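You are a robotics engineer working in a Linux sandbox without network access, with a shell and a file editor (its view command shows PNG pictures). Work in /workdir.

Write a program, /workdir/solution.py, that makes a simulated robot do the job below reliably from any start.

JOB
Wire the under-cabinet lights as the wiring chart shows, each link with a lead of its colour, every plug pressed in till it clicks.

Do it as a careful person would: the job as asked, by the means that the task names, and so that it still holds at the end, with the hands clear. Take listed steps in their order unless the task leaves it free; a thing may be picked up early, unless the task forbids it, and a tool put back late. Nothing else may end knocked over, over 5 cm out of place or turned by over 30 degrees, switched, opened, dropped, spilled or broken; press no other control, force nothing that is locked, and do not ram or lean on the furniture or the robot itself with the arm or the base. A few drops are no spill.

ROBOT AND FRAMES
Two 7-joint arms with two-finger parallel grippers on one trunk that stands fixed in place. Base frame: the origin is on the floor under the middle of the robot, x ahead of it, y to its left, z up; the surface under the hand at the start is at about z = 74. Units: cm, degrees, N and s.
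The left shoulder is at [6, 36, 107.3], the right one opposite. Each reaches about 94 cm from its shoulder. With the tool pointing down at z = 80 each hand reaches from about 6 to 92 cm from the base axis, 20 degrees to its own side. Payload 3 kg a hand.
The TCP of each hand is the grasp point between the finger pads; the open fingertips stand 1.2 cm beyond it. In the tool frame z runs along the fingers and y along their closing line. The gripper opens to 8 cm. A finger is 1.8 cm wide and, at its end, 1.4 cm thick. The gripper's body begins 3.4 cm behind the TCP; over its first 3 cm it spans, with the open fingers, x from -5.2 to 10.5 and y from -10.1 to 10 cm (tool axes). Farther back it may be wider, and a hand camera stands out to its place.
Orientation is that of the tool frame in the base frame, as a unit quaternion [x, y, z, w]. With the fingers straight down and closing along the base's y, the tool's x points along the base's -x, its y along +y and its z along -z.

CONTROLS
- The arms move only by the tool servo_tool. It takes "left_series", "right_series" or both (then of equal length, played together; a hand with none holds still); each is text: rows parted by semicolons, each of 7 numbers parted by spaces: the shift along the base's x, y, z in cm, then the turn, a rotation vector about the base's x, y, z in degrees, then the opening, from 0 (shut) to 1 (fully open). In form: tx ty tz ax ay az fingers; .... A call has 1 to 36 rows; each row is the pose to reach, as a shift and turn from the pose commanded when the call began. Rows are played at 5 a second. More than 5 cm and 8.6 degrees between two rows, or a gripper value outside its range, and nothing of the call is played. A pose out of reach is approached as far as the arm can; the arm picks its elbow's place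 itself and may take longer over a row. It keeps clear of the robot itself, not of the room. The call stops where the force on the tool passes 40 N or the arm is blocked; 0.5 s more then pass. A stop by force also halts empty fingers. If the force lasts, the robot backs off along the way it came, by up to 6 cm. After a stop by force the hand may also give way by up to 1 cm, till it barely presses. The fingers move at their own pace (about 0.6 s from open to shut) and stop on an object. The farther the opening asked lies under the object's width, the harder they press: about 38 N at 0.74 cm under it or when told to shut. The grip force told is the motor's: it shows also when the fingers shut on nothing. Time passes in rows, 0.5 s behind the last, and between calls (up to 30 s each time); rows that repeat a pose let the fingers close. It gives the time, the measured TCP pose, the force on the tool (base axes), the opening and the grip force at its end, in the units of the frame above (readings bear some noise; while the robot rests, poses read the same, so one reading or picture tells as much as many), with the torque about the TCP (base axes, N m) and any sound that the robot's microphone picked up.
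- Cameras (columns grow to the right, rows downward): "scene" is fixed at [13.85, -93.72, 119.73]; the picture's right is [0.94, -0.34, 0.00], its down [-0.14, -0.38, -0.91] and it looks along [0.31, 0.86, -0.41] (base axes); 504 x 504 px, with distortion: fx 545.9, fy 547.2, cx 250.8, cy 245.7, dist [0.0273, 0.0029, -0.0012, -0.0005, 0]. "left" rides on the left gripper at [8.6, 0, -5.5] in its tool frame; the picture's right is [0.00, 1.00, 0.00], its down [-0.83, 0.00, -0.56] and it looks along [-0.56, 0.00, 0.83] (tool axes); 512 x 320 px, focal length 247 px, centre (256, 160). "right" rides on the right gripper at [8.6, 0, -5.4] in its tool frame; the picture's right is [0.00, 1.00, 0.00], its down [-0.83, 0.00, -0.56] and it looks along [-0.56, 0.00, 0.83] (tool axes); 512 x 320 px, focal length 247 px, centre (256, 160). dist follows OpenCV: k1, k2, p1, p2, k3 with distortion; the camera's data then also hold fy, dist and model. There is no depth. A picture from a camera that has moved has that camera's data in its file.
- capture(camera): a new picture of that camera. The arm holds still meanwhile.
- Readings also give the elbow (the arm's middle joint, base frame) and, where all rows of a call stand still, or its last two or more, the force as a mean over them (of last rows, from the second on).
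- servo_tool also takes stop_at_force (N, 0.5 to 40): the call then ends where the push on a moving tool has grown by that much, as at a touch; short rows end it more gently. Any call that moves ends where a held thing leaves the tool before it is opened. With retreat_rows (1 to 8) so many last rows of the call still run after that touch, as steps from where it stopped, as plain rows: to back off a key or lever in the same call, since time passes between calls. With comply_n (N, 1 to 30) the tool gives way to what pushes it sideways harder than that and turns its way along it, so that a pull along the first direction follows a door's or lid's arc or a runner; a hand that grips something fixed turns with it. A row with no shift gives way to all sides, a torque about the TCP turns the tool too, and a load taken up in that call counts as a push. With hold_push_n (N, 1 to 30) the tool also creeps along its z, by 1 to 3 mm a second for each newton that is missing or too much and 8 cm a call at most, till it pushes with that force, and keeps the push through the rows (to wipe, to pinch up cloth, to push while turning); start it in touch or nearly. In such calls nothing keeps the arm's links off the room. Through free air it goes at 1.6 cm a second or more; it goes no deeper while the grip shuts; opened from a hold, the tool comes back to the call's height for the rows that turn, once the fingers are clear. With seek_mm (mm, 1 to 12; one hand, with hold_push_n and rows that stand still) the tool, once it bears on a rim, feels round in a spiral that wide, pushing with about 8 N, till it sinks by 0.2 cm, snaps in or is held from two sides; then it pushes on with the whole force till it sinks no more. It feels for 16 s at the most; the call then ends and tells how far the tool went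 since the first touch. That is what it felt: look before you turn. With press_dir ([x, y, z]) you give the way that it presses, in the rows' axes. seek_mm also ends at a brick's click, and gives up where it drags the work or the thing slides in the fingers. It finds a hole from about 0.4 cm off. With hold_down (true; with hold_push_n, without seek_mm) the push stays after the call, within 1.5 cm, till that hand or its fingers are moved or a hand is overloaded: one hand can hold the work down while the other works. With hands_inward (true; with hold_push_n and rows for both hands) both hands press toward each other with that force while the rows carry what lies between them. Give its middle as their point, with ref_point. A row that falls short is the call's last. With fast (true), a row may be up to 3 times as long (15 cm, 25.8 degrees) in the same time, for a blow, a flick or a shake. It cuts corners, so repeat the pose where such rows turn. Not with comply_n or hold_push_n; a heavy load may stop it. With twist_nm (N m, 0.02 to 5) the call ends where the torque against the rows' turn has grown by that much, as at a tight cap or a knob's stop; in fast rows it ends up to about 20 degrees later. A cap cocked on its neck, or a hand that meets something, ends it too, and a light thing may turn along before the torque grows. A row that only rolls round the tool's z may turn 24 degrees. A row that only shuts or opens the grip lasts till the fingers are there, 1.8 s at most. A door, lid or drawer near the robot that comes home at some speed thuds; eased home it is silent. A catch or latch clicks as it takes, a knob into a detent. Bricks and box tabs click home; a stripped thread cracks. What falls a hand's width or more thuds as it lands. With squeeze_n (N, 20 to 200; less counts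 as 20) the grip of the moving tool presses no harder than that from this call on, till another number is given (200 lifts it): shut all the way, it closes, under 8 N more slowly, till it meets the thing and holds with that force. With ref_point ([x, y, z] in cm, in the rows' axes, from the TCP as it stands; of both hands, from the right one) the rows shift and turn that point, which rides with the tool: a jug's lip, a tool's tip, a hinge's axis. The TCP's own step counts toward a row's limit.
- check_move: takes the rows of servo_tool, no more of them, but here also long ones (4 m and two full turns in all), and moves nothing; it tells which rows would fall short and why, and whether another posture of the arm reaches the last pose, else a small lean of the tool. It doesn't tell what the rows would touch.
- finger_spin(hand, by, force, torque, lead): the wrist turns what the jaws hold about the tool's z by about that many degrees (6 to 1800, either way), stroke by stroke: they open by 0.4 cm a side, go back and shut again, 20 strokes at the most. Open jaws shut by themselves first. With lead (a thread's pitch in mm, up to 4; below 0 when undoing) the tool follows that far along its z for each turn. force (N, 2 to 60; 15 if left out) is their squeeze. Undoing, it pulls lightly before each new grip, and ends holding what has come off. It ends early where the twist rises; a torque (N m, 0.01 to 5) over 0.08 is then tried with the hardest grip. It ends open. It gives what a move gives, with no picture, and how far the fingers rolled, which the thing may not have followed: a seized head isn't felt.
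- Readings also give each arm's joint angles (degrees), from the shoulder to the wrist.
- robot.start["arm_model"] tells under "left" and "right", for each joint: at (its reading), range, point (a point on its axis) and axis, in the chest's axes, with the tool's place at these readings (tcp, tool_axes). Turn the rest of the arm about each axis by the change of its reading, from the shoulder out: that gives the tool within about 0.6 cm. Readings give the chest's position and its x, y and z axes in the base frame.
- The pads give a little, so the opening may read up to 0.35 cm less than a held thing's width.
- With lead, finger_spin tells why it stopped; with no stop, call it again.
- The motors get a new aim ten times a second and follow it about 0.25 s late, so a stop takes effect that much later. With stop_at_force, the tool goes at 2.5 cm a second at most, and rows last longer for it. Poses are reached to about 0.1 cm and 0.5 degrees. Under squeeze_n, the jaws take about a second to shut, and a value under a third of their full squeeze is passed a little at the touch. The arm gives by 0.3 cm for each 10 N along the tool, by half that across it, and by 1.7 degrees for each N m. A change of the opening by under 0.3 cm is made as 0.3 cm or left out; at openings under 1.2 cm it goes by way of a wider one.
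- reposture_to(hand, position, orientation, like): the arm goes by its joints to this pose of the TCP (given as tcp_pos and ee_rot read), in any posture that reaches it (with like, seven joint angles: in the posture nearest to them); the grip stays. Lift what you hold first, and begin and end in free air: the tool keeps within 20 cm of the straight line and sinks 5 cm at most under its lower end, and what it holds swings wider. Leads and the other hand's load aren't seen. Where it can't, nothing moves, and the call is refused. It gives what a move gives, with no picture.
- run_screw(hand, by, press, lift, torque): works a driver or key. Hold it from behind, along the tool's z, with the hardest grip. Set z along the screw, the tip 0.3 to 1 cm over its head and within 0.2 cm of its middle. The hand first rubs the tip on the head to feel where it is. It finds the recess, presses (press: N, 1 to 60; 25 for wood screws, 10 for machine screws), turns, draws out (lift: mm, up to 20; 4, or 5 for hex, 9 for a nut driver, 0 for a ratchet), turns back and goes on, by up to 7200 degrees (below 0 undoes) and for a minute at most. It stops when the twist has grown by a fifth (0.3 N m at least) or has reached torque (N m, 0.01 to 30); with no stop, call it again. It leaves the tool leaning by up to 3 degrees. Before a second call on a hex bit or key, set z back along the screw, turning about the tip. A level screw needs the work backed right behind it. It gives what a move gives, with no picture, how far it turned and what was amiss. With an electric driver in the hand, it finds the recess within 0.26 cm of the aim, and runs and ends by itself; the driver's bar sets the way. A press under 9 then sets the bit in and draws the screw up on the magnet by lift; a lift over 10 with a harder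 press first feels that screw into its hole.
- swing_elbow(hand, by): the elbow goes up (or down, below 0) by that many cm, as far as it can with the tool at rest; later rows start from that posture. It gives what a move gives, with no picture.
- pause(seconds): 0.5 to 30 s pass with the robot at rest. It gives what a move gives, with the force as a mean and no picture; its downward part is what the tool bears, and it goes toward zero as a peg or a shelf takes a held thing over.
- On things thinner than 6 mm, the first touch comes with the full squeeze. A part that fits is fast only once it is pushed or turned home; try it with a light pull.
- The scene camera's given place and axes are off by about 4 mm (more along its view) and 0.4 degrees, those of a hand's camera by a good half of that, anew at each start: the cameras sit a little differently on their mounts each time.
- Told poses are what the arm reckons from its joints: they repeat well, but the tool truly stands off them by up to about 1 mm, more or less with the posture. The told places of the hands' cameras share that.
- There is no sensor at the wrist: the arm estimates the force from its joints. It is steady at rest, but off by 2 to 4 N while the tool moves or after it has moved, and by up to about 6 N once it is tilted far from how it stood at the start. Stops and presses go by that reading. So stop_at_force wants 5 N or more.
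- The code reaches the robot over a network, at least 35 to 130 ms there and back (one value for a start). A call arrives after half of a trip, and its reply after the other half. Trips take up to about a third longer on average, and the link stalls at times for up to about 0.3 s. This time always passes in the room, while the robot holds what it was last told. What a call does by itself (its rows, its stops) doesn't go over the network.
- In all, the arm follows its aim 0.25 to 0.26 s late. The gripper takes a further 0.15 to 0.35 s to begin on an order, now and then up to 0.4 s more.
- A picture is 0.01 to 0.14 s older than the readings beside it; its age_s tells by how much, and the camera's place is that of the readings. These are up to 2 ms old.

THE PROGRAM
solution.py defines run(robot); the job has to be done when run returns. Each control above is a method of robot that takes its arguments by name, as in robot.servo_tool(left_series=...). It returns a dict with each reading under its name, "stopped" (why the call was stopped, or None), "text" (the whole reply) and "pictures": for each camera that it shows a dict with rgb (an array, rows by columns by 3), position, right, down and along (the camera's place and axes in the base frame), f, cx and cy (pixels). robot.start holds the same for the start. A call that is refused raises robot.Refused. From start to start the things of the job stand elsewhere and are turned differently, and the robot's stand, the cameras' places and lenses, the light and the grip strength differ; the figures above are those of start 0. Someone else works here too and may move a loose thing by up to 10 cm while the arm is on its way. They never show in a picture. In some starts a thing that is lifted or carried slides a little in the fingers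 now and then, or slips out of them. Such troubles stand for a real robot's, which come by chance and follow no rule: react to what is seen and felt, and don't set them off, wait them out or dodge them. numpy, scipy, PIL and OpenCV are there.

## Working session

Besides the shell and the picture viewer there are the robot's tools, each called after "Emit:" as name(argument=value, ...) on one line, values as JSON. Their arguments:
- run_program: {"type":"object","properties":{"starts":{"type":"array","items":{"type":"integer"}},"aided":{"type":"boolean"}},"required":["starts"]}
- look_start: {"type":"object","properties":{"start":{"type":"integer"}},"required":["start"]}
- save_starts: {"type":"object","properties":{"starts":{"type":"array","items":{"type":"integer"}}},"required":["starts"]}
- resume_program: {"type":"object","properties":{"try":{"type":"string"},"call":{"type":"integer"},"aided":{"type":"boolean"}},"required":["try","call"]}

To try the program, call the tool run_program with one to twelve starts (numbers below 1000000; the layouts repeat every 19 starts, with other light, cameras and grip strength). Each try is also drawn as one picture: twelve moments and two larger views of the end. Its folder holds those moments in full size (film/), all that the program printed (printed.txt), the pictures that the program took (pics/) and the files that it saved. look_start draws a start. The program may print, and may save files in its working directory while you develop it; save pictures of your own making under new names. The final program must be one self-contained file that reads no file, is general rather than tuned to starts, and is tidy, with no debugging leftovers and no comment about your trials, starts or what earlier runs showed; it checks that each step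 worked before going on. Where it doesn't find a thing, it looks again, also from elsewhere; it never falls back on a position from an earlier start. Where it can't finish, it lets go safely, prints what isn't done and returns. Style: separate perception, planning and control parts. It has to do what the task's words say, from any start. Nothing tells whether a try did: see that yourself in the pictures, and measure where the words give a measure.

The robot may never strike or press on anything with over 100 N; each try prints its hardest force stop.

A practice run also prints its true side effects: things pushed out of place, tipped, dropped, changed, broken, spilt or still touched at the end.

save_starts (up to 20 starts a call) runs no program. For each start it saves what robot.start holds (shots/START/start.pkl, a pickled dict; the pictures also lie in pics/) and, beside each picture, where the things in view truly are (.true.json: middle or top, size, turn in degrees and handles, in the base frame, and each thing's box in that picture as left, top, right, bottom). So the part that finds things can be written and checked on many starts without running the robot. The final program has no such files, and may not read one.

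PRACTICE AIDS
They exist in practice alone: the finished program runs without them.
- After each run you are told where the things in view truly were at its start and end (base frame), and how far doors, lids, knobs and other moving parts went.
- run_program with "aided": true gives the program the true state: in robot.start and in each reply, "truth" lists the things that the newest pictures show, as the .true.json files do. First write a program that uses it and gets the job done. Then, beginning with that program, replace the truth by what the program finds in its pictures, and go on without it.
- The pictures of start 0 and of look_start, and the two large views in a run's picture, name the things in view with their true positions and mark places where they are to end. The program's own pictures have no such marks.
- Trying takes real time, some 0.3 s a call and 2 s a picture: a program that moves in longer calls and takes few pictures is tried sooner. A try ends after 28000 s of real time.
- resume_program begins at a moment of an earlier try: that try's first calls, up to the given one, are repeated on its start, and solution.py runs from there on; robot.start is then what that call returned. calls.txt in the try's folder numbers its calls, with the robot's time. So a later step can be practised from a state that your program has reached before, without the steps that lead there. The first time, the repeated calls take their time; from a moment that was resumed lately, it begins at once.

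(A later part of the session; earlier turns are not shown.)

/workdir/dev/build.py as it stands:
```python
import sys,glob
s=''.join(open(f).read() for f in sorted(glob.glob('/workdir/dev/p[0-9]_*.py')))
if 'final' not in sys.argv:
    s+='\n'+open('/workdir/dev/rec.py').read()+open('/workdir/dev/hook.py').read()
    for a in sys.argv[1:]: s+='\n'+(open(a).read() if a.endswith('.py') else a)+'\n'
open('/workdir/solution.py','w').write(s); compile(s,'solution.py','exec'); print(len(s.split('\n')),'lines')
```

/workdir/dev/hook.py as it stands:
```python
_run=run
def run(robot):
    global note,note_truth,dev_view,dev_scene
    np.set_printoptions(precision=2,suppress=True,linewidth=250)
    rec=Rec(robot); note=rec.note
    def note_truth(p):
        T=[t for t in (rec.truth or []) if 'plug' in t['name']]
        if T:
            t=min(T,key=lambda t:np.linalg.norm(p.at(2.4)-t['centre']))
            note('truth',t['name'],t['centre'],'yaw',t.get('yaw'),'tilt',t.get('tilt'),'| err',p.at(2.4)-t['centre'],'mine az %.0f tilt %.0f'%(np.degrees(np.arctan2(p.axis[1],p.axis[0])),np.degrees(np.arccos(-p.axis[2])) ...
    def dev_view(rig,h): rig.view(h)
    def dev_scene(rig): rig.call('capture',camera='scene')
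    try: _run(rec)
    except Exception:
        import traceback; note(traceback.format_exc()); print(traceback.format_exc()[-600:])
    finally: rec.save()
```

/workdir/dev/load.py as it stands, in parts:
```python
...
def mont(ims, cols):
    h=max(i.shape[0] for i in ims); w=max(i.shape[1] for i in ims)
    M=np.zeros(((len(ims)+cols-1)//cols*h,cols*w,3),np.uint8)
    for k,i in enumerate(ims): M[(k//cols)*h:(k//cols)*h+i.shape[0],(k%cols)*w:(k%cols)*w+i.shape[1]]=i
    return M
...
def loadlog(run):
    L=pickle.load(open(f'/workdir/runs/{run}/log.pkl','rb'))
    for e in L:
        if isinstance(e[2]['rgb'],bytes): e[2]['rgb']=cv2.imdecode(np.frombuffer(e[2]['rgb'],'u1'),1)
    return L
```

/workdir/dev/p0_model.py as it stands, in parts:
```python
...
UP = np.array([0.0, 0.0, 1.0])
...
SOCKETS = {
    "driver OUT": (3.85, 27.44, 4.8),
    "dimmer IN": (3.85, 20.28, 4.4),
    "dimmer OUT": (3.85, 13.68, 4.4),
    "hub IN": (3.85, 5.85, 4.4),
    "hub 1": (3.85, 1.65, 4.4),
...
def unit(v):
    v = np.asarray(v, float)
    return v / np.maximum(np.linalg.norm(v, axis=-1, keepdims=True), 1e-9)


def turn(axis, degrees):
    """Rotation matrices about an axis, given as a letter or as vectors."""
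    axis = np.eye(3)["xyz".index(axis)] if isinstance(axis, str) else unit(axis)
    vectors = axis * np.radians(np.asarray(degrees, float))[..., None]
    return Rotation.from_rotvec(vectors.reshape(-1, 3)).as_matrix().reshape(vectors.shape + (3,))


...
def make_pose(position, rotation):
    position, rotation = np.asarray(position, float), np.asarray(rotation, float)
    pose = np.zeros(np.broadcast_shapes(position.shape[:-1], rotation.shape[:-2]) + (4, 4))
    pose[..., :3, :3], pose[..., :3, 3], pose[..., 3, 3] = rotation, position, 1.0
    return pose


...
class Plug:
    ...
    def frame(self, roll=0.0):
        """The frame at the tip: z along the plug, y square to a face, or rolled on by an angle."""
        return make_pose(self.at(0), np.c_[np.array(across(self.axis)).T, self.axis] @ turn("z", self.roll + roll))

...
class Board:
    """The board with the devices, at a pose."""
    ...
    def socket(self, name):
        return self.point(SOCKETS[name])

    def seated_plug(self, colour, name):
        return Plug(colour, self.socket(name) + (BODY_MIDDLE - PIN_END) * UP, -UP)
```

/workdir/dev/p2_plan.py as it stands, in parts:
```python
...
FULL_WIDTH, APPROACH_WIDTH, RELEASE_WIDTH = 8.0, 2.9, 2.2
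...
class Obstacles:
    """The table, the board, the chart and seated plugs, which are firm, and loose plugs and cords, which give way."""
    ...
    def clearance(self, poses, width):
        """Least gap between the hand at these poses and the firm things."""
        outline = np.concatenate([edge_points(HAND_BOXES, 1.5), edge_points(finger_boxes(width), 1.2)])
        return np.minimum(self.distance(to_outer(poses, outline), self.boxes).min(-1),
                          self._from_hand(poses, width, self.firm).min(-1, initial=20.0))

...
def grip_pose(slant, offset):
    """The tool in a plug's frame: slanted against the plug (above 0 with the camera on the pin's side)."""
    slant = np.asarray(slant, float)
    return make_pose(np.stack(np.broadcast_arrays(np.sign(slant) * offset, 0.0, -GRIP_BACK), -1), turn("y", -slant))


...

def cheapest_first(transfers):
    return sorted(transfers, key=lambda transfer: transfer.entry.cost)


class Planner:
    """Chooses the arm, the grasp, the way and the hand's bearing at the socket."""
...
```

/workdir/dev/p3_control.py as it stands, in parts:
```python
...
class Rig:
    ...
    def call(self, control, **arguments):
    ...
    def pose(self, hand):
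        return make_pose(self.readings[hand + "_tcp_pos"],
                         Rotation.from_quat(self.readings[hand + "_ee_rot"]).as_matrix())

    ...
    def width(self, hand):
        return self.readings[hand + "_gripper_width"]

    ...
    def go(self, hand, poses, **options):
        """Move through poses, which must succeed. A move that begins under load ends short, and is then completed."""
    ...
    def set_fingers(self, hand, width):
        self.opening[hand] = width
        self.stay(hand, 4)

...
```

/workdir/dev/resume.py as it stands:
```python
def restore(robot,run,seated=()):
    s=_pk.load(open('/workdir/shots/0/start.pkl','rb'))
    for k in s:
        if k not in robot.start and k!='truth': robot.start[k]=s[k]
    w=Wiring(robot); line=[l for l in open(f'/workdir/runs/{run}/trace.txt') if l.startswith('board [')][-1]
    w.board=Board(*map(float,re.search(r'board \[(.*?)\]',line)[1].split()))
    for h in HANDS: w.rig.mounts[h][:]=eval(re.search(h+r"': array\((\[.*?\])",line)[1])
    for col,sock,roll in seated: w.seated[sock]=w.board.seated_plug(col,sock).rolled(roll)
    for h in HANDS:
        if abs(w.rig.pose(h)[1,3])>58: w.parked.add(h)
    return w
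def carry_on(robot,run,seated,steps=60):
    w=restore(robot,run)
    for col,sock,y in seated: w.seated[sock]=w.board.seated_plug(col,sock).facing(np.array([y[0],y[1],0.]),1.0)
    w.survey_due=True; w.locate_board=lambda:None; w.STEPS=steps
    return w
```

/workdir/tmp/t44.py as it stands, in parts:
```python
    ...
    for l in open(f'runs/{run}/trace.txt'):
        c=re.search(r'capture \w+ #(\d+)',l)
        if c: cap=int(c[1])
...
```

Emit:
resume_program(try="021_start79", call=117, aided=true)

```text
start 79: the program ran to its end; ended at 270 s after 16 calls; force stops 1, the hardest at 41 N; side effects: ul white2 lead a is still touched; ul white2 lead is still touched; ul white3 lead is still touched; picture: runs/022_start79/film.png
truly, at the start (base frame, cm): black link lead middle [39.9, 33.9, 74.3]; black barrel plug middle [48.7, 33.9, 74.6], turned -105.0 degrees; black barrel plug middle [47.5, 29.5, 74.6], turned -105.0 degrees; red link lead middle [45.5, 22.7, 74.3]; red barrel plug middle [54.2, 22.7, 74.6], turned -105.0 degrees; red barrel plug middle [53.0, 18.3, 74.6], turned -105.0 degrees; white link lead middle [50.8, 8.2, 74.3]; white barrel plug middle [59.1, 10.9, 74.6], turned -87.0 degrees; white barrel plug middle [59.3, 6.4, 74.6], turned -87.0 degrees; white link lead middle [51.1, -12.1, 74.3]; white barrel plug middle [58.0, -6.8, 74.6], turned -67.0 degrees; white barrel plug middle [59.7, -10.9, 74.6], turned -67.0 degrees; white link lead middle [43.6, -24.8, 74.3]; white barrel plug middle [52.2, -23.1, 74.6], turned -93.0 degrees; white barrel plug middle [51.9, -27.6, 74.6], turned -93.0 degrees; blue link lead middle [50.3, -21.3, 74.3]
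truly, at the end (base frame, cm): black link lead middle [39.9, 33.9, 74.3]; black barrel plug middle [48.7, 33.9, 74.6], turned -105.0 degrees; black barrel plug middle [47.5, 29.5, 74.6], turned -105.0 degrees; red link lead middle [45.5, 22.7, 74.3]; red barrel plug middle [54.2, 22.7, 74.6], turned -105.0 degrees; red barrel plug middle [53.0, 18.3, 74.6], turned -105.0 degrees; white link lead middle [75.3, 6.5, 81.3]; white barrel plug middle [77.0, 8.0, 79.5], turned 79.0 degrees; white barrel plug middle [68.9, 2.6, 79.9], turned 30.0 degrees; white link lead middle [74.1, -0.4, 83.1]; white barrel plug middle [76.9, -6.0, 79.2], turned 89.0 degrees; white barrel plug middle [68.9, -1.6, 79.9], turned 29.0 degrees; white link lead middle [43.6, -24.8, 74.3]; white barrel plug middle [52.2, -23.1, 74.6], turned -93.0 degrees; white barrel plug middle [51.9, -27.6, 74.6], turned -93.0 degrees; blue link lead middle [50.3, -21.3, 74.3]
0 -0.18 z 0.0 F [-1.3, -4.2, 2.7] M [-0.13, 0.18, 0.06] zaxis [ 0.56 -0.1  -0.83] None [] [[77.0, 8.0, 79.6]]
1 -0.36 z 0.0 F [-0.9, -3.3, 5.6] M [-0.09, 0.14, 0.07] zaxis [ 0.56 -0.1  -0.82] None [] [[77.0, 8.0, 79.6]]
2 -0.54 z 0.0 F [-3.2, -6.1, 9.1] M [-0.19, 0.19, 0.04] zaxis [ 0.56 -0.1  -0.82] None [] [[77.0, 8.0, 79.6]]
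3 -0.72 z 0.0 F [-3.0, -5.4, 12.0] M [-0.17, 0.17, 0.04] zaxis [ 0.56 -0.1  -0.82] None [] [[77.0, 8.0, 79.6]]
4 -0.9 z -0.01 F [-3.7, -6.1, 14.9] M [-0.2, 0.17, 0.04] zaxis [ 0.56 -0.1  -0.82] None [] [[77.0, 8.0, 79.6]]
5 -1.08 z -0.01 F [-4.2, -6.7, 16.7] M [-0.22, 0.16, 0.03] zaxis [ 0.56 -0.1  -0.82] None [] [[77.0, 8.0, 79.6]]
6 -1.26 z -0.06 F [-5.2, -7.6, 19.4] M [-0.26, 0.16, 0.02] zaxis [ 0.56 -0.1  -0.82] None [] [[77.0, 8.0, 79.6]]
7 -1.44 z -0.09 F [-5.8, -8.3, 21.1] M [-0.3, 0.16, 0.02] zaxis [ 0.56 -0.1  -0.82] None [] [[77.0, 8.0, 79.5]]
8 -1.62 z -0.12 F [-6.8, -9.4, 24.3] M [-0.35, 0.17, 0.0] zaxis [ 0.56 -0.1  -0.82] None [] [[77.0, 8.0, 79.5]]
9 -1.8 z -0.15 F [-7.5, -10.0, 26.0] M [-0.37, 0.16, -0.01] zaxis [ 0.57 -0.1  -0.82] None [] [[77.0, 8.0, 79.5]]
10 -1.98 z -0.17 F [-8.6, -11.0, 29.4] M [-0.41, 0.14, -0.03] zaxis [ 0.57 -0.1  -0.82] None [] [[77.0, 8.0, 79.5]]
11 -2.16 z -0.18 F [-10.8, -10.8, 32.7] M [-0.42, 0.16, -0.03] zaxis [ 0.57 -0.1  -0.82] None [] [[77.0, 8.0, 79.5]]
12 -2.34 z -0.19 F [-11.4, -11.3, 34.4] M [-0.43, 0.16, -0.03] zaxis [ 0.57 -0.1  -0.82] None [] [[77.0, 8.0, 79.4]]
13 -2.52 z -0.16 F [-5.7, -3.2, 4.2] M [-0.08, 0.17, -0.12] zaxis [ 0.57 -0.1  -0.82] stopped in row 2 (right hand): the force on the tool passed its limit at 41 N (the readings are from after the stop); the commanded pose is now the measured one [] [[76.9, 8.0, 79.5]]
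```

```bash
cd /workdir && cat > tmp/e23.py <<'E'
def _run(robot):
    w=restore(robot,'021_start79'); rig=w.rig; h='right'; rig.opening[h]=0.0
    z0=rig.pose(h)[:3,3].copy(); rig.call('pause',seconds=0.5); F0=np.array(rig.readings[h+'_contact_force']); F=F0*0; tot=np.zeros(3); print(F0,rig.readings[h+'_wrist_torque'])
    for k in range(16):
        s=np.r_[0.04*F[:2],-0.25]; tot+=s
        o=rig.call('servo_tool',right_series=';'.join(['%.3f %.3f %.3f 0 0 0 0'%tuple(s)]*3))
        F=np.array(o['right_contact_force'])-F0
        print(k, tot, 'z',rig.pose(h)[:3,3]-z0,'F',F,'M',o['right_wrist_torque'],o['stopped'],rig.sounds,[t['centre'] for t in o.get('truth',[]) if 'plug' in t['name'] and t['centre'][0]>75 and t['centre'][1]>5])
        if o['stopped'] or rig.sounds: break
E
python dev/build.py dev/resume.py tmp/e23.py
```

```text
1700 lines
```

Emit:
resume_program(try="021_start79", call=117, aided=true)

```text
start 79: the program ran to its end; ended at 266 s after 13 calls; force stops 0; side effects: ul white2 lead a is still touched; ul white2 lead is still touched; ul white3 lead is still touched; picture: runs/023_start79/film.png
truly, at the start (base frame, cm): black link lead middle [39.9, 33.9, 74.3]; black barrel plug middle [48.7, 33.9, 74.6], turned -105.0 degrees; black barrel plug middle [47.5, 29.5, 74.6], turned -105.0 degrees; red link lead middle [45.5, 22.7, 74.3]; red barrel plug middle [54.2, 22.7, 74.6], turned -105.0 degrees; red barrel plug middle [53.0, 18.3, 74.6], turned -105.0 degrees; white link lead middle [50.8, 8.2, 74.3]; white barrel plug middle [59.1, 10.9, 74.6], turned -87.0 degrees; white barrel plug middle [59.3, 6.4, 74.6], turned -87.0 degrees; white link lead middle [51.1, -12.1, 74.3]; white barrel plug middle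 [58.0, -6.8, 74.6], turned -67.0 degrees; white barrel plug middle [59.7, -10.9, 74.6], turned -67.0 degrees; white link lead middle [43.6, -24.8, 74.3]; white barrel plug middle [52.2, -23.1, 74.6], turned -93.0 degrees; white barrel plug middle [51.9, -27.6, 74.6], turned -93.0 degrees; blue link lead middle [50.3, -21.3, 74.3]
truly, at the end (base frame, cm): black link lead middle [39.9, 33.9, 74.3]; black barrel plug middle [48.7, 33.9, 74.6], turned -105.0 degrees; black barrel plug middle [47.5, 29.5, 74.6], turned -105.0 degrees; red link lead middle [45.5, 22.7, 74.3]; red barrel plug middle [54.2, 22.7, 74.6], turned -105.0 degrees; red barrel plug middle [53.0, 18.3, 74.6], turned -105.0 degrees; white link lead middle [75.0, 6.5, 81.1]; white barrel plug middle [76.7, 8.0, 79.4], turned 80.0 degrees; white barrel plug middle [68.8, 2.6, 79.9], turned 30.0 degrees; white link lead middle [74.0, -0.6, 82.7]; white barrel plug middle [76.9, -6.0, 79.2], turned 89.0 degrees; white barrel plug middle [68.9, -1.6, 79.9], turned 29.0 degrees; white link lead middle [43.6, -24.8, 74.3]; white barrel plug middle [52.2, -23.1, 74.6], turned -93.0 degrees; white barrel plug middle [51.9, -27.6, 74.6], turned -93.0 degrees; blue link lead middle [50.3, -21.3, 74.3]
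[ 0.4 -2.2  0.8] [-0.05, 0.15, 0.08]
0 [ 0.    0.   -0.25] z [0.   0.01 0.  ] F [-2.2 -2.6  3.5] M [-0.14, 0.18, 0.06] None [] [[77.0, 8.0, 79.6]]
1 [-0.09 -0.1  -0.5 ] z [-0.02 -0.01  0.  ] F [-1.1  0.5  7.1] M [-0.09, 0.02, 0.03] None [] [[77.0, 7.9, 79.6]]
2 [-0.13 -0.08 -0.75] z [-0.03 -0.01 -0.01] F [0.2 0.3 9.8] M [-0.11, -0.06, -0.07] None [] [[77.0, 7.9, 79.6]]
3 [-0.12 -0.07 -1.  ] z [-0.03  0.01 -0.01] F [-1.9 -2.4 13.5] M [-0.21, -0.02, -0.1] None [] [[77.0, 8.0, 79.6]]
4 [-0.2  -0.17 -1.25] z [-0.04  0.   -0.03] F [ 0.   0.3 17.1] M [-0.18, -0.12, -0.16] None [] [[76.9, 8.0, 79.6]]
5 [-0.2  -0.16 -1.5 ] z [-0.03  0.01 -0.08] F [-0.8 -0.6 20.1] M [-0.22, -0.13, -0.16] None [] [[76.9, 8.0, 79.5]]
6 [-0.23 -0.18 -1.75] z [-0.03  0.03 -0.13] F [-1.9 -1.9 23.7] M [-0.13, -0.08, -0.19] None [] [[76.9, 8.0, 79.5]]
7 [-0.31 -0.26 -2.  ] z [-0.04  0.03 -0.15] F [ 0.8 -0.8 25.9] M [-0.15, -0.26, -0.14] None [] [[76.9, 8.0, 79.5]]
8 [-0.28 -0.29 -2.25] z [-0.04  0.05 -0.17] F [-2.8 -2.  31. ] M [-0.23, -0.2, -0.15] None [] [[76.9, 8.0, 79.5]]
9 [-0.39 -0.37 -2.5 ] z [-0.09  0.07 -0.2 ] F [-0.5 -1.3 32.9] M [-0.25, -0.17, -0.11] None [] [[76.9, 8.0, 79.4]]
10 [-0.41 -0.42 -2.75] z [-0.15  0.08 -0.23] F [-1.8 -1.  36.1] M [-0.27, -0.16, -0.11] None [] [[76.9, 8.0, 79.4]]
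11 [-0.48 -0.46 -3.  ] z [-0.32  0.12 -0.8 ] F [ 0.1  1.6 32.5] M [-0.19, 0.1, -0.03] None ['snap'] [[76.7, 8.0, 79.4]]
```

```bash
cd /workdir && cat > tmp/t45.py <<'E'
import glob,re,sys,collections
order=['hub 2','range IN','hub 1','sink IN','hub 3','nook IN','dimmer OUT','hub IN','driver OUT','dimmer IN','corner IN','range OUT']
exec(open('dev/p0_model.py').read())
print('      ',' '.join('%-10s'%o for o in order))
for f in sorted(sum((glob.glob(f'runs/{p}_*/trace.txt') for p in sys.argv[1:]),[])):
    R=collections.defaultdict(str); b=None
    for l in open(f):
        if l.startswith('board ['): b=Board(*map(float,re.search(r'board \[(.*?)\]',l)[1].split()))
        if 'seek_mm' in l:
            p=np.array(eval(re.search(r't=\S+ (\[.*?\])',l)[1])); s=min(SOCKETS,key=lambda s:np.linalg.norm((b.socket(s)-p)[:2]))
            R[s]+='.' if 'heard: snap' in l else 'X' if 'sank' in l else 'o'
        if l.startswith('regrip'): R[s]+='r' if l.strip().endswith('True') else 'F'
    print(f[5:8],f[14:16],' '.join('%-10s'%R[o][:10] for o in order))
E
python tmp/t45.py 011 015 021
```

```text
       hub 2      range IN   hub 1      sink IN    hub 3      nook IN    dimmer OUT hub IN     driver OUT dimmer IN  corner IN  range OUT 
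011 30 .          .          .          .          .          .          .          .          .          .          .          .         
011 31 oooooo                X                                           oXooX                 oX                                         
011 32 .          X          .          .          ooo.                  .          .          .          ooX        .          .         
011 33 .          .          .          X          .          X          .          .          .          .          .          .         
011 34 X                     oooooo                                      oX                    ooX                   .                    
011 35 oooooo                ooX                                                               oXooX                 oX                   
011 36 .XXX.      .          ..                    .          .          .          .          .          .          .          .         
011 37                                                                                                                                    
015 50 .          .          .          X          .          .          .          X          .          .          .          .         
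015 51 X          .          .          X          .          .          .          .          .          .          .          .         
015 52 .          .          .          ooX.       .          .          .          .          .          .          .          .         
015 53 .          X                                                      .          .          .          .          o          .         
015 54 .          .          .          .          .          .          o..                   .          .          .          .         
015 55 .          .          X          oX.        .          .          .          .          X          .          .          .         
015 56 .          .          .          .          .          o          .          .          .          .          .          .         
015 57 .          .          .          o.         .          .          .          .          .          .          .          .         
015 58 .          .          .          .          .          .          .          .          .          .          .          .         
015 59 .          o          .          .          .          .          .          .          o          .          .          X         
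015 60 .          .          .          .          .          .          .          .          .          .          .          o         
015 61 .          X          .          .          .          .          .          .          .          .          .          .         
021 76 .          or         .          .          .          .          .          .          .          .          .....Xr...           
021 79 .          .          ...orXr.   XFFFXr     oXr        .          .          .          .          .          .          Xr        
021 80 .          .          .          XFFr       .          .          Xr         .          .          .          Xr         .         
021 81 .          .          .          .          .          .          .          .          .          .          .          .         
021 83 .          .          .          .          .          .          .          .          .          .          .          .         
021 84 .          .          .          Xr         .          .          .          .          .          .          .          .         
021 85 Xr         .          .          .          .          X.         .          .          .          .          .          .         
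021 86 .          .          .          or         .          .          .          .          .          .          .          .         
021 90 .          .          ..         .          or         .          .          .          Xr         .          .          .         
021 91 .          or         .          Xr         .          .          Xr         .          .          .          .          .         
021 92 .          .          ..         Xr         .          Xr         .          .          .          .          .          .         
021 93 .          .          .          .          .          .          .          .          .          .          .          or        
```

```bash
cd /workdir && cat > tmp/e24.py <<'E'
def _run(robot):
    w=restore(robot,RUN); rig=w.rig; rig.opening[h]=0.0
    rig.set_fingers(h,RELEASE_WIDTH); P=rig.pose(h); inward=unit(P[:3,2]*[1,1,0]); ax=np.cross(UP,inward)
    T=make_pose(P[:3,3]+DEEP*inward+DZ*UP,turn(ax,TILT)@P[:3,:3]); rig.go(h,[T],step=.4,angle=2); rig.set_fingers(h,0.0)
    z0=rig.pose(h)[:3,3].copy(); rig.call('pause',seconds=0.5); F0=np.array(rig.readings[h+'_contact_force']); F=F0*0; tot=np.zeros(3); print(F0,rig.readings[h+'_wrist_torque'],rig.pose(h)[:3,2],rig.width(h))
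    for k in range(14):
        s=np.r_[0.04*F[:2],-0.25 if k else -0.75]; tot+=s
        o=rig.call('servo_tool',**{h+'_series':';'.join(['%.3f %.3f %.3f 0 0 0 0'%tuple(s)]*3)})
        F=np.array(o[h+'_contact_force'])-F0
        print(k, tot, 'z',rig.pose(h)[:3,3]-z0,'F',F,'M',o[h+'_wrist_torque'],o['stopped'],rig.sounds,[(t['centre'],t['tilt']) for t in o.get('truth',[]) if 'plug' in t['name'] and np.linalg.norm(t['centre']-z0)<2.5])
        if o['stopped'] or rig.sounds: break
E
python dev/build.py dev/resume.py tmp/e24.py "RUN='021_start79';h='right';DEEP=0.75;DZ=0;TILT=2"
```

```text
1704 lines
```

Emit:
resume_program(try="021_start79", call=117, aided=true)

```text
start 79: the program ran to its end; ended at 273 s after 18 calls; force stops 1, the hardest at 43 N; side effects: ul white2 lead a is still touched; ul white2 lead is still touched; ul white3 lead is still touched; picture: runs/024_start79/film.png
truly, at the start (base frame, cm): black link lead middle [39.9, 33.9, 74.3]; black barrel plug middle [48.7, 33.9, 74.6], turned -105.0 degrees; black barrel plug middle [47.5, 29.5, 74.6], turned -105.0 degrees; red link lead middle [45.5, 22.7, 74.3]; red barrel plug middle [54.2, 22.7, 74.6], turned -105.0 degrees; red barrel plug middle [53.0, 18.3, 74.6], turned -105.0 degrees; white link lead middle [50.8, 8.2, 74.3]; white barrel plug middle [59.1, 10.9, 74.6], turned -87.0 degrees; white barrel plug middle [59.3, 6.4, 74.6], turned -87.0 degrees; white link lead middle [51.1, -12.1, 74.3]; white barrel plug middle [58.0, -6.8, 74.6], turned -67.0 degrees; white barrel plug middle [59.7, -10.9, 74.6], turned -67.0 degrees; white link lead middle [43.6, -24.8, 74.3]; white barrel plug middle [52.2, -23.1, 74.6], turned -93.0 degrees; white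 barrel plug middle [51.9, -27.6, 74.6], turned -93.0 degrees; blue link lead middle [50.3, -21.3, 74.3]
truly, at the end (base frame, cm): black link lead middle [39.9, 33.9, 74.3]; black barrel plug middle [48.7, 33.9, 74.6], turned -105.0 degrees; black barrel plug middle [47.5, 29.5, 74.6], turned -105.0 degrees; red link lead middle [45.5, 22.7, 74.3]; red barrel plug middle [54.2, 22.7, 74.6], turned -105.0 degrees; red barrel plug middle [53.0, 18.3, 74.6], turned -105.0 degrees; white link lead middle [75.2, 6.4, 81.4]; white barrel plug middle [76.7, 8.0, 79.5], turned 80.0 degrees; white barrel plug middle [68.9, 2.6, 79.9], turned 30.0 degrees; white link lead middle [74.1, -0.5, 82.9]; white barrel plug middle [76.9, -6.0, 79.2], turned 89.0 degrees; white barrel plug middle [68.9, -1.6, 79.9], turned 29.0 degrees; white link lead middle [43.6, -24.8, 74.3]; white barrel plug middle [52.2, -23.1, 74.6], turned -93.0 degrees; white barrel plug middle [51.9, -27.6, 74.6], turned -93.0 degrees; blue link lead middle [50.3, -21.3, 74.3]
[0.7 0.  0.2] [-0.01, -0.18, -0.07] [ 0.52 -0.09 -0.85] 1.29
0 [ 0.    0.   -0.75] z [-0.01  0.01  0.  ] F [-3.4 -3.5 11.1] M [-0.11, -0.09, -0.08] None [] [([77.0, 8.0, 79.6], 2)]
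1 [-0.14 -0.14 -1.  ] z [-0.03  0.01 -0.01] F [ 0.  -2.3 15.2] M [-0.19, 0.02, -0.1] None [] [([77.0, 8.0, 79.6], 1)]
2 [-0.14 -0.23 -1.25] z [-0.05  0.   -0.1 ] F [-1.5 -1.  17.4] M [-0.13, 0.07, -0.18] None [] [([77.0, 8.0, 79.5], 1)]
3 [-0.2  -0.27 -1.5 ] z [-0.07  0.01 -0.16] F [ 2.1  0.3 18.8] M [0.01, -0.11, -0.08] None [] [([76.9, 8.0, 79.5], 1)]
4 [-0.11 -0.26 -1.75] z [-0.06  0.03 -0.16] F [-2.9 -3.1 23.9] M [-0.12, 0.12, -0.15] None [] [([76.9, 8.0, 79.5], 1)]
5 [-0.23 -0.38 -2.  ] z [-0.09  0.01 -0.16] F [ 0.9 -1.  25.9] M [-0.05, -0.05, -0.05] None [] [([76.9, 8.0, 79.5], 1)]
6 [-0.19 -0.42 -2.25] z [-0.09  0.02 -0.16] F [-2.6 -2.5 30.9] M [-0.09, 0.05, -0.04] None [] [([76.9, 8.0, 79.5], 1)]
7 [-0.3  -0.52 -2.5 ] z [-0.11  0.01 -0.17] F [-0.3 -1.7 33.1] M [-0.09, -0.02, -0.06] None [] [([76.9, 8.0, 79.5], 1)]
8 [-0.31 -0.59 -2.75] z [-0.17  0.   -0.24] F [-1.4 -1.4 36.7] M [-0.06, -0.01, -0.14] None [] [([76.9, 8.0, 79.4], 1)]
9 [-0.36 -0.65 -3.  ] z [-0.28  0.01 -1.15] F [-2.   2.7 27.5] M [-0.25, 0.07, 0.08] None [] [([76.8, 8.0, 79.4], 4)]
10 [-0.44 -0.54 -3.25] z [-0.29  0.01 -1.15] F [ 0.   1.1 30.1] M [-0.24, 0.06, 0.1] None [] [([76.8, 8.0, 79.5], 4)]
11 [-0.44 -0.5  -3.5 ] z [-0.29  0.02 -1.15] F [-4.2 -3.3 36.2] M [-0.32, 0.11, 0.1] None [] [([76.8, 8.0, 79.5], 4)]
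12 [-0.61 -0.63 -3.75] z [-0.3   0.01 -1.15] F [ 1.6  0.5 37.6] M [-0.3, 0.04, 0.08] None [] [([76.7, 8.0, 79.5], 5)]
13 [-0.55 -0.61 -4.  ] z [-0.3   0.05 -1.06] F [-4.7 -2.7  2.8] M [-0.08, 0.02, 0.09] stopped in row 2 (right hand): the force on the tool passed its limit at 43 N (the readings are from after the stop); the commanded pose is now the measured one [] [([76.7, 8.0, 79.5], 4)]
```

```bash
cd /workdir && python - <<'E'
exec(open('/workdir/dev/load.py').read())
L=loadlog('022_start79'); print([(e[0],e[1]) for e in L])
a=L[0][2]['rgb'][:,:,::-1]; b=L[1][2]['rgb'][::-1,::-1,::-1]
L2=loadlog('021_start79'); c=L2[25][2]['rgb'][::-1,::-1,::-1]
cv2.imwrite('tmp/v.png',mont([cv2.resize(np.ascontiguousarray(x),None,fx=s,fy=s,interpolation=cv2.INTER_CUBIC) for x,s in ((a[110:270,230:400],4),(b,1.6),(c,1.6))],2))
E
```

```text
[('15', 'scene'), ('16', 'right')]
```

View /workdir/tmp/v.png

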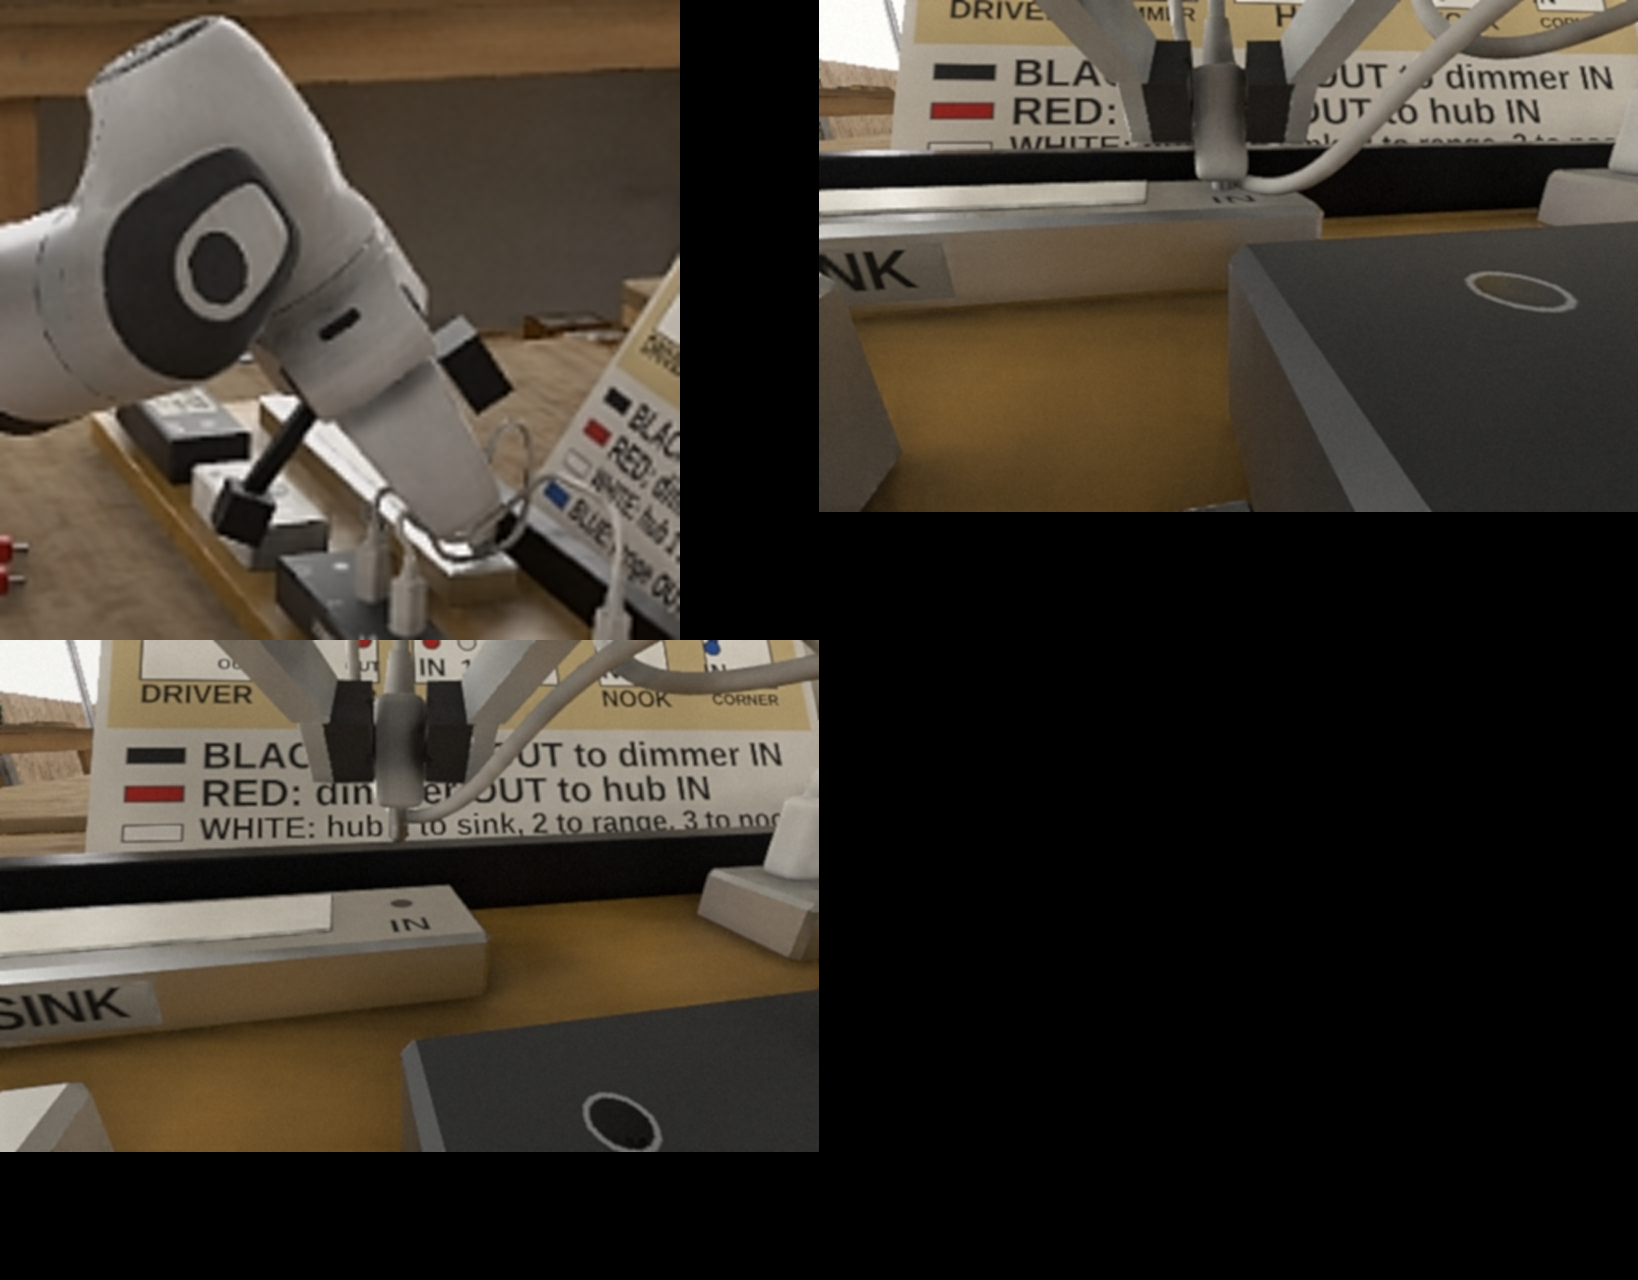

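```bash
cd /workdir && cat > tmp/t46.py <<'E'
exec(open('/workdir/dev/load.py').read())
sock=sys.argv[1]; ims=[]
for f in sorted(sum((glob.glob(f'runs/{p}_*/trace.txt') for p in sys.argv[2:]),[])):
    run=f.split('/')[1]; L=None; fresh=False
    for l in open(f):
        if l.startswith('board ['): b=Board(*map(float,re.search(r'board \[(.*?)\]',l)[1].split()))
        c=re.search(r'capture \w+ #(\d+)',l)
        if c: cap=int(c[1]); fresh=True
        if l.startswith('transfer'): tr=l
        if 'seek_mm' in l and fresh:
            fresh=False
            p=np.array(eval(re.search(r't=\S+ (\[.*?\])',l)[1])); s=min(SOCKETS,key=lambda s:np.linalg.norm((b.socket(s)-p)[:2]))
            res='OK' if 'heard: snap' in l else 'X' if 'sank' in l else 'o'
            if s==sock or sock=='bad' and res!='OK' and s!='sink IN':
                L=L or loadlog(run)
                im=cv2.resize(np.ascontiguousarray(L[cap][2]['rgb'][::-1,::-1,::-1][:190,110:430]),None,fx=1,fy=1)
                m=re.search(r'(\w+) \S+ slant (\S+) offset (\S+) droll (\S+)',tr)
                cv2.putText(im,f'{run[-2:]} {res} {m[1][0]} s{m[2]} r{m[4]} {s if sock=="bad" else ""}',(3,182),0,.55,(0,255,0) if res=='OK' else (0,255,255),2); ims.append(im)
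cv2.imwrite('tmp/v.png',mont(ims,5))
E
python tmp/t46.py "sink IN" 015 021
```

```text
(no output)
```

View /workdir/tmp/v.png

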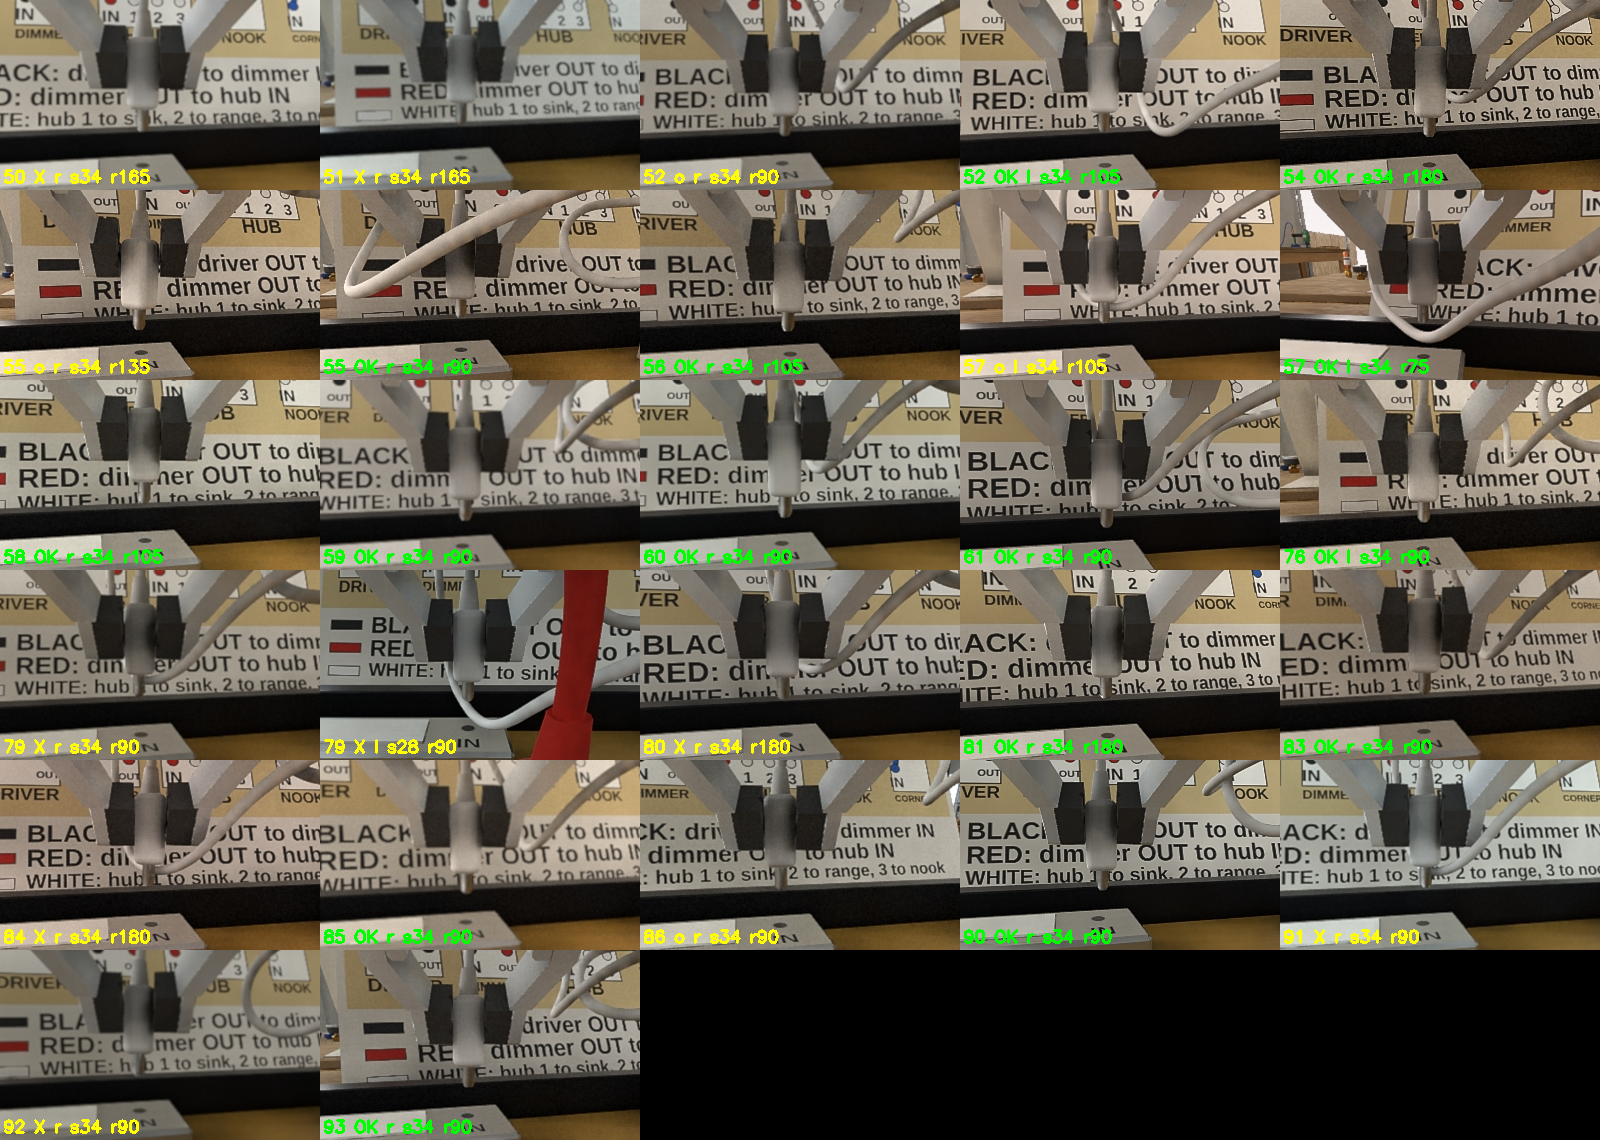

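```bash
cd /workdir && cat tmp/t28.py | head -40; cat > tmp/t47.py <<'E'
exec(open('/workdir/dev/load.py').read())
b=Board(60,0,74,0); pl=Planner({})
for sock,pre in (('sink IN',['hub 1','hub 2','range IN']),('range IN',['hub 2']),('range OUT',['corner IN']),('nook IN',['hub 3','hub 2','range IN'])):
    ob=Obstacles(b,[b.seated_plug('white',s) for s in pre]); s=b.seated_plug('white',sock); print(sock)
    for slant in (20,28,34,42,50,-34,-42,-50,-60,-72):
        g=grip_pose(slant,.93); rolls=np.arange(0,360,10.); fr=s.frame()@make_pose(np.zeros(3),turn('z',rolls)); home=fr@g
        c=ob.clearance(home,RELEASE_WIDTH); az=np.round(np.degrees(np.arctan2(-home[:,1,2],home[:,0,2]))).astype(int); o=np.argsort(az)
        print('%4d'%slant,' '.join('%4.1f'%c[k] if c[k]>-.5 else '   .' for k in o if abs(az[k])<=120))
    print('    ',' '.join('%4d'%az[k] for k in o if abs(az[k])<=120),'(hand on the left > 0)')
E
python tmp/t47.py
```

```text
exec(open('/workdir/dev/load.py').read())
s=pickle.load(open('shots/0/start.pkl','rb'))
chest=make_pose(s['chest position'],np.array(s['chest axes']).T)
pl=Planner({h:Arm(s['arm_model'][h],chest,SIDE[h]) for h in HANDS})
b=Board(58,0,74,0)
def mk(col,sock,side,beta,r=7.5,tilt=50,daz=-6,roll=47):
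    az=np.radians(beta+daz); be=np.radians(beta); t=np.radians(tilt)
    c=b.socket(sock)+[-r*np.sin(be),side*r*np.cos(be),0]; c[2]=74+0.1+2.3*np.cos(t)
    return Plug(col,c,np.array([-np.cos(az)*np.sin(t),-side*np.sin(az)*np.sin(t),-np.cos(t)]),roll if side<0 else 90-roll)
def case(k,done):
    col,a,c=LINKS[k]; seated={n:b.seated_plug(LINKS[j][0],n) for j in done for n in LINKS[j][1:]}
    cords=[cord_between(seated[u],seated[v]) for _,u,v in LINKS if u in seated and v in seated]
    seated[a]=b.seated_plug(col,a)
    for sg in (1,-1):
      out=[]
      for beta in (35,45,55,65,75,90):
        f=mk(col,a,sg,beta)
        T=pl.transfers(f,c,Obstacles(b,seated.values(),[],cords+[tether(seated[a],f)]),Obstacles(b,seated.values(),[],cords),True)
        out.append('%d: '%beta+('%2d %.1f s%d'%(len(T),T[0].entry.cost,np.round(np.degrees(np.arctan2(-T[0].grip[0, 2], T[0].grip[2, 2])))) if T else '--'))
      print(c,done,sg,' | '.join(out),flush=True)
if __name__=='__main__':
  case(0,[]); case(1,[0]); case(1,[0,3]); case(0,[3]); case(5,[0,1,2])
sink IN
  20 -0.3 -0.4 -0.1  0.4  0.7  0.7  0.3    . -0.1 -0.1  0.7  0.7  0.7  0.7  0.7  0.2  0.7  0.7  0.7  0.7  0.7  0.4 -0.1 -0.4 -0.3
  28    .    . -0.4  0.0  0.6  0.6  0.2    . -0.3 -0.4  0.5  0.6  0.6  0.6  0.5 -0.1  0.4  0.4  0.4  0.6  0.6  0.2 -0.4    .    .
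  34    .    .    . -0.5  0.3  0.6 -0.3    . -0.3 -0.4  0.4  0.5  0.6  0.6  0.0 -0.3 -0.3    . -0.5  0.6  0.3 -0.0    .    .    .
  42    .    .    .    .    .  0.3    .    .    .    .    . -0.2 -0.2 -0.3    .    .    .    .    .  0.3    .    .    .    .    .
  50    .    .    .    .    .    .    .    .    .    .    .    .    .    .    .    .    .    .    .    .    .    .    .    .    .
 -34    .    .    . -0.2  0.6  0.6  0.6  0.6  0.5  0.6  0.6  0.6  0.6  0.6  0.1 -0.3  0.6  0.6  0.6  0.6  0.6 -0.0    .    .    .
 -42    .    .    .    .  0.0  0.3  0.6  0.4 -0.4 -0.4  0.1  0.6  0.5 -0.2    .    .  0.5  0.6  0.6  0.6  0.5 -0.3    .    .    .
 -50    .    .    .    . -0.4    .  0.0  0.3    .    . -0.2  0.1 -0.4    .    .    .  0.5  0.5  0.6  0.6  0.3    .    .    .    .
 -60    .    .    .    .    .    .    .    .    .    .    .    .    .    .    .    . -0.4 -0.1 -0.1 -0.1 -0.1    .    .    .    .
 -72    .    .    .    .    .    .    .    .    .    .    .    .    .    .    .    .    .    . -0.4    .    .    .    .    .    .
     -120 -110 -100  -90  -80  -70  -60  -50  -40  -30  -20  -10    0   10   20   30   40   50   60   70   80   90  100  110  120 (hand on the left > 0)
range IN
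  20 -0.3 -0.4 -0.1  0.4  0.7  0.7  0.7  0.7  0.6  0.3  0.7  0.7  0.7  0.7  0.4  0.3  0.6  0.7  0.7  0.7  0.7  0.2 -0.1 -0.4 -0.3
  28    .    . -0.4  0.2  0.6  0.6  0.6  0.6  0.4 -0.3  0.6  0.6  0.6  0.6  0.2  0.1  0.4  0.6  0.6  0.6  0.6 -0.2 -0.4    .    .
  34    .    .    . -0.0  0.3  0.3  0.3  0.3  0.2    .  0.4  0.5  0.6  0.5  0.2 -0.3 -0.3 -0.3 -0.3  0.6  0.1 -0.4    .    .    .
  42    .    .    .    .    .  0.0    .    .    .    . -0.3    .  0.1 -0.2    .    .    .    .    . -0.2    .    .    .    .    .
  50    .    .    .    .    .    .    .    .    .    .    .    .    .    .    .    .    .    .    .    .    .    .    .    .    .
 -34    .    .    . -0.0  0.6  0.6  0.6  0.6  0.2    .  0.4  0.6  0.6  0.6  0.1  0.2  0.1  0.6  0.6  0.6  0.1 -0.4    .    .    .
 -42    .    .    . -0.3  0.5  0.6  0.6  0.6  0.1    . -0.3 -0.2  0.5  0.5    .    . -0.4  0.6  0.4 -0.2 -0.5    .    .    .    .
 -50    .    .    .    .  0.3  0.6  0.6  0.6  0.1    .    .    . -0.4  0.0    .    .    . -0.0 -0.5    .    .    .    .    .    .
 -60    .    .    .    . -0.1 -0.1 -0.1  0.7  0.1    .    .    .    .    .    .    .    .    .    .    .    .    .    .    .    .
 -72    .    .    .    .    .    . -0.4    .    .    .    .    .    .    .    .    .    .    .    .    .    .    .    .    .    .
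     -120 -110 -100  -90  -80  -70  -60  -50  -40  -30  -20  -10    0   10   20   30   40   50   60   70   80   90  100  110  120 (hand on the left > 0)
range OUT
  20 -0.3  0.4  0.5  0.7  0.7  0.7  0.7  0.7  0.7  0.7  0.7  0.7  0.7  0.7  0.7  0.7  0.7  0.7  0.7  0.7  0.7  0.4 -0.1  0.1  0.4
  28 -0.1  0.5  0.5  0.6  0.6  0.6  0.6  0.6  0.6  0.4  0.6  0.6  0.6  0.6  0.6  0.6  0.6  0.6  0.6  0.6  0.4  0.2 -0.4 -0.4 -0.1
  34 -0.2  0.4  0.6  0.6  0.6  0.6  0.6  0.6  0.5 -0.1  0.6  0.6  0.6  0.6  0.4  0.4  0.6  0.3  0.3  0.3 -0.1 -0.0    .    .    .
  42    .  0.4  0.6  0.6  0.6  0.6  0.6  0.6  0.3    .    . -0.3 -0.2    . -0.2 -0.5  0.6 -0.2    .  0.0    .    .    .    .    .
  50 -0.4  0.6  0.6  0.6  0.6  0.6  0.6  0.5    .    .    .    .    .    .    .    .    .    .    .    .    .    .    .    .    .
 -34 -0.2  0.4  0.6  0.6  0.6  0.6  0.6  0.6  0.5 -0.1  0.6  0.6  0.6  0.4  0.3  0.3  0.3  0.6  0.6  0.6 -0.1 -0.0    .    .    .
 -42    .  0.4  0.6  0.6  0.6  0.6  0.6  0.6  0.3    .  0.3  0.4  0.6 -0.0    .    . -0.1  0.6  0.4  0.3    . -0.3    .    .    .
 -50 -0.4  0.3  0.5  0.6  0.6  0.6  0.6  0.6  0.1    . -0.4 -0.4  0.1 -0.1    .    . -0.2  0.1 -0.4 -0.3    .    .    .    .    .
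 -60    .    .  0.3  0.7  0.7  0.7  0.7  0.7  0.0    .    .    .    .    .    .    .    .    .    .    .    .    .    .    .    .
 -72    .    .  0.1  0.1  0.1  0.1  0.4  0.3 -0.4    .    .    .    .    .    .    .    .    .    .    .    .    .    .    .    .
     -120 -110 -100  -90  -80  -70  -60  -50  -40  -30  -20  -10    0   10   20   30   40   50   60   70   80   90  100  110  120 (hand on the left > 0)
nook IN
  20  0.7  0.7  0.7  0.7  0.7  0.7  0.7  0.7  0.7  0.7  0.7  0.7  0.7  0.7  0.7  0.2  0.7  0.7  0.7  0.7  0.3 -0.4  0.3  0.7  0.8
  28  0.6  0.6  0.6  0.6  0.6  0.6  0.6  0.6  0.6  0.6  0.6  0.6  0.6  0.6  0.5 -0.1  0.3  0.6  0.6  0.4  0.2    .  0.2  0.6  0.6
  34  0.3  0.4  0.4  0.4  0.4  0.6  0.6  0.6  0.6  0.6  0.6  0.6  0.6  0.6  0.5 -0.3 -0.1  0.6  0.6 -0.0 -0.3    . -0.3  0.6  0.3
  42    .  0.1 -0.2 -0.2 -0.3  0.6  0.6  0.6  0.6  0.6  0.6  0.6  0.6  0.6  0.4    .    .  0.1  0.0 -0.2    .    .    .  0.5    .
  50    .    .    .    .    .    .  0.6  0.6  0.6  0.6  0.6  0.6  0.6  0.6  0.4    .    . -0.4    .    .    .    .    .    .    .
 -34  0.6  0.6  0.6  0.6  0.6  0.6  0.6  0.6  0.6  0.6  0.6  0.6  0.6  0.6  0.5 -0.3 -0.1  0.6  0.6 -0.0 -0.5 -0.3 -0.5  0.5  0.6
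 -42  0.6  0.6  0.6  0.6  0.6  0.6  0.6  0.6  0.6  0.6  0.6  0.6  0.6  0.6  0.4    .    .  0.1  0.0 -0.1    .    .    .  0.5  0.0
 -50  0.6  0.6  0.6  0.6  0.6  0.6  0.6  0.6  0.6  0.6  0.6  0.6  0.6  0.6  0.4    .    . -0.4    . -0.4    .    .    . -0.4    .
 -60 -0.1 -0.0 -0.1  0.2 -0.1 -0.0  0.1  0.4  0.7  0.7  0.7  0.7  0.7  0.7  0.4    .    .    .    .    .    .    .    .    .    .
 -72 -0.5    .    . -0.4    .    .    . -0.2  0.8  0.8  0.8  0.9  0.9  0.4  0.2    .    .    .    .    .    .    .    .    .    .
     -120 -110 -100  -90  -80  -70  -60  -50  -40  -30  -20  -10    0   10   20   30   40   50   60   70   80   90  100  110  120 (hand on the left > 0)
```

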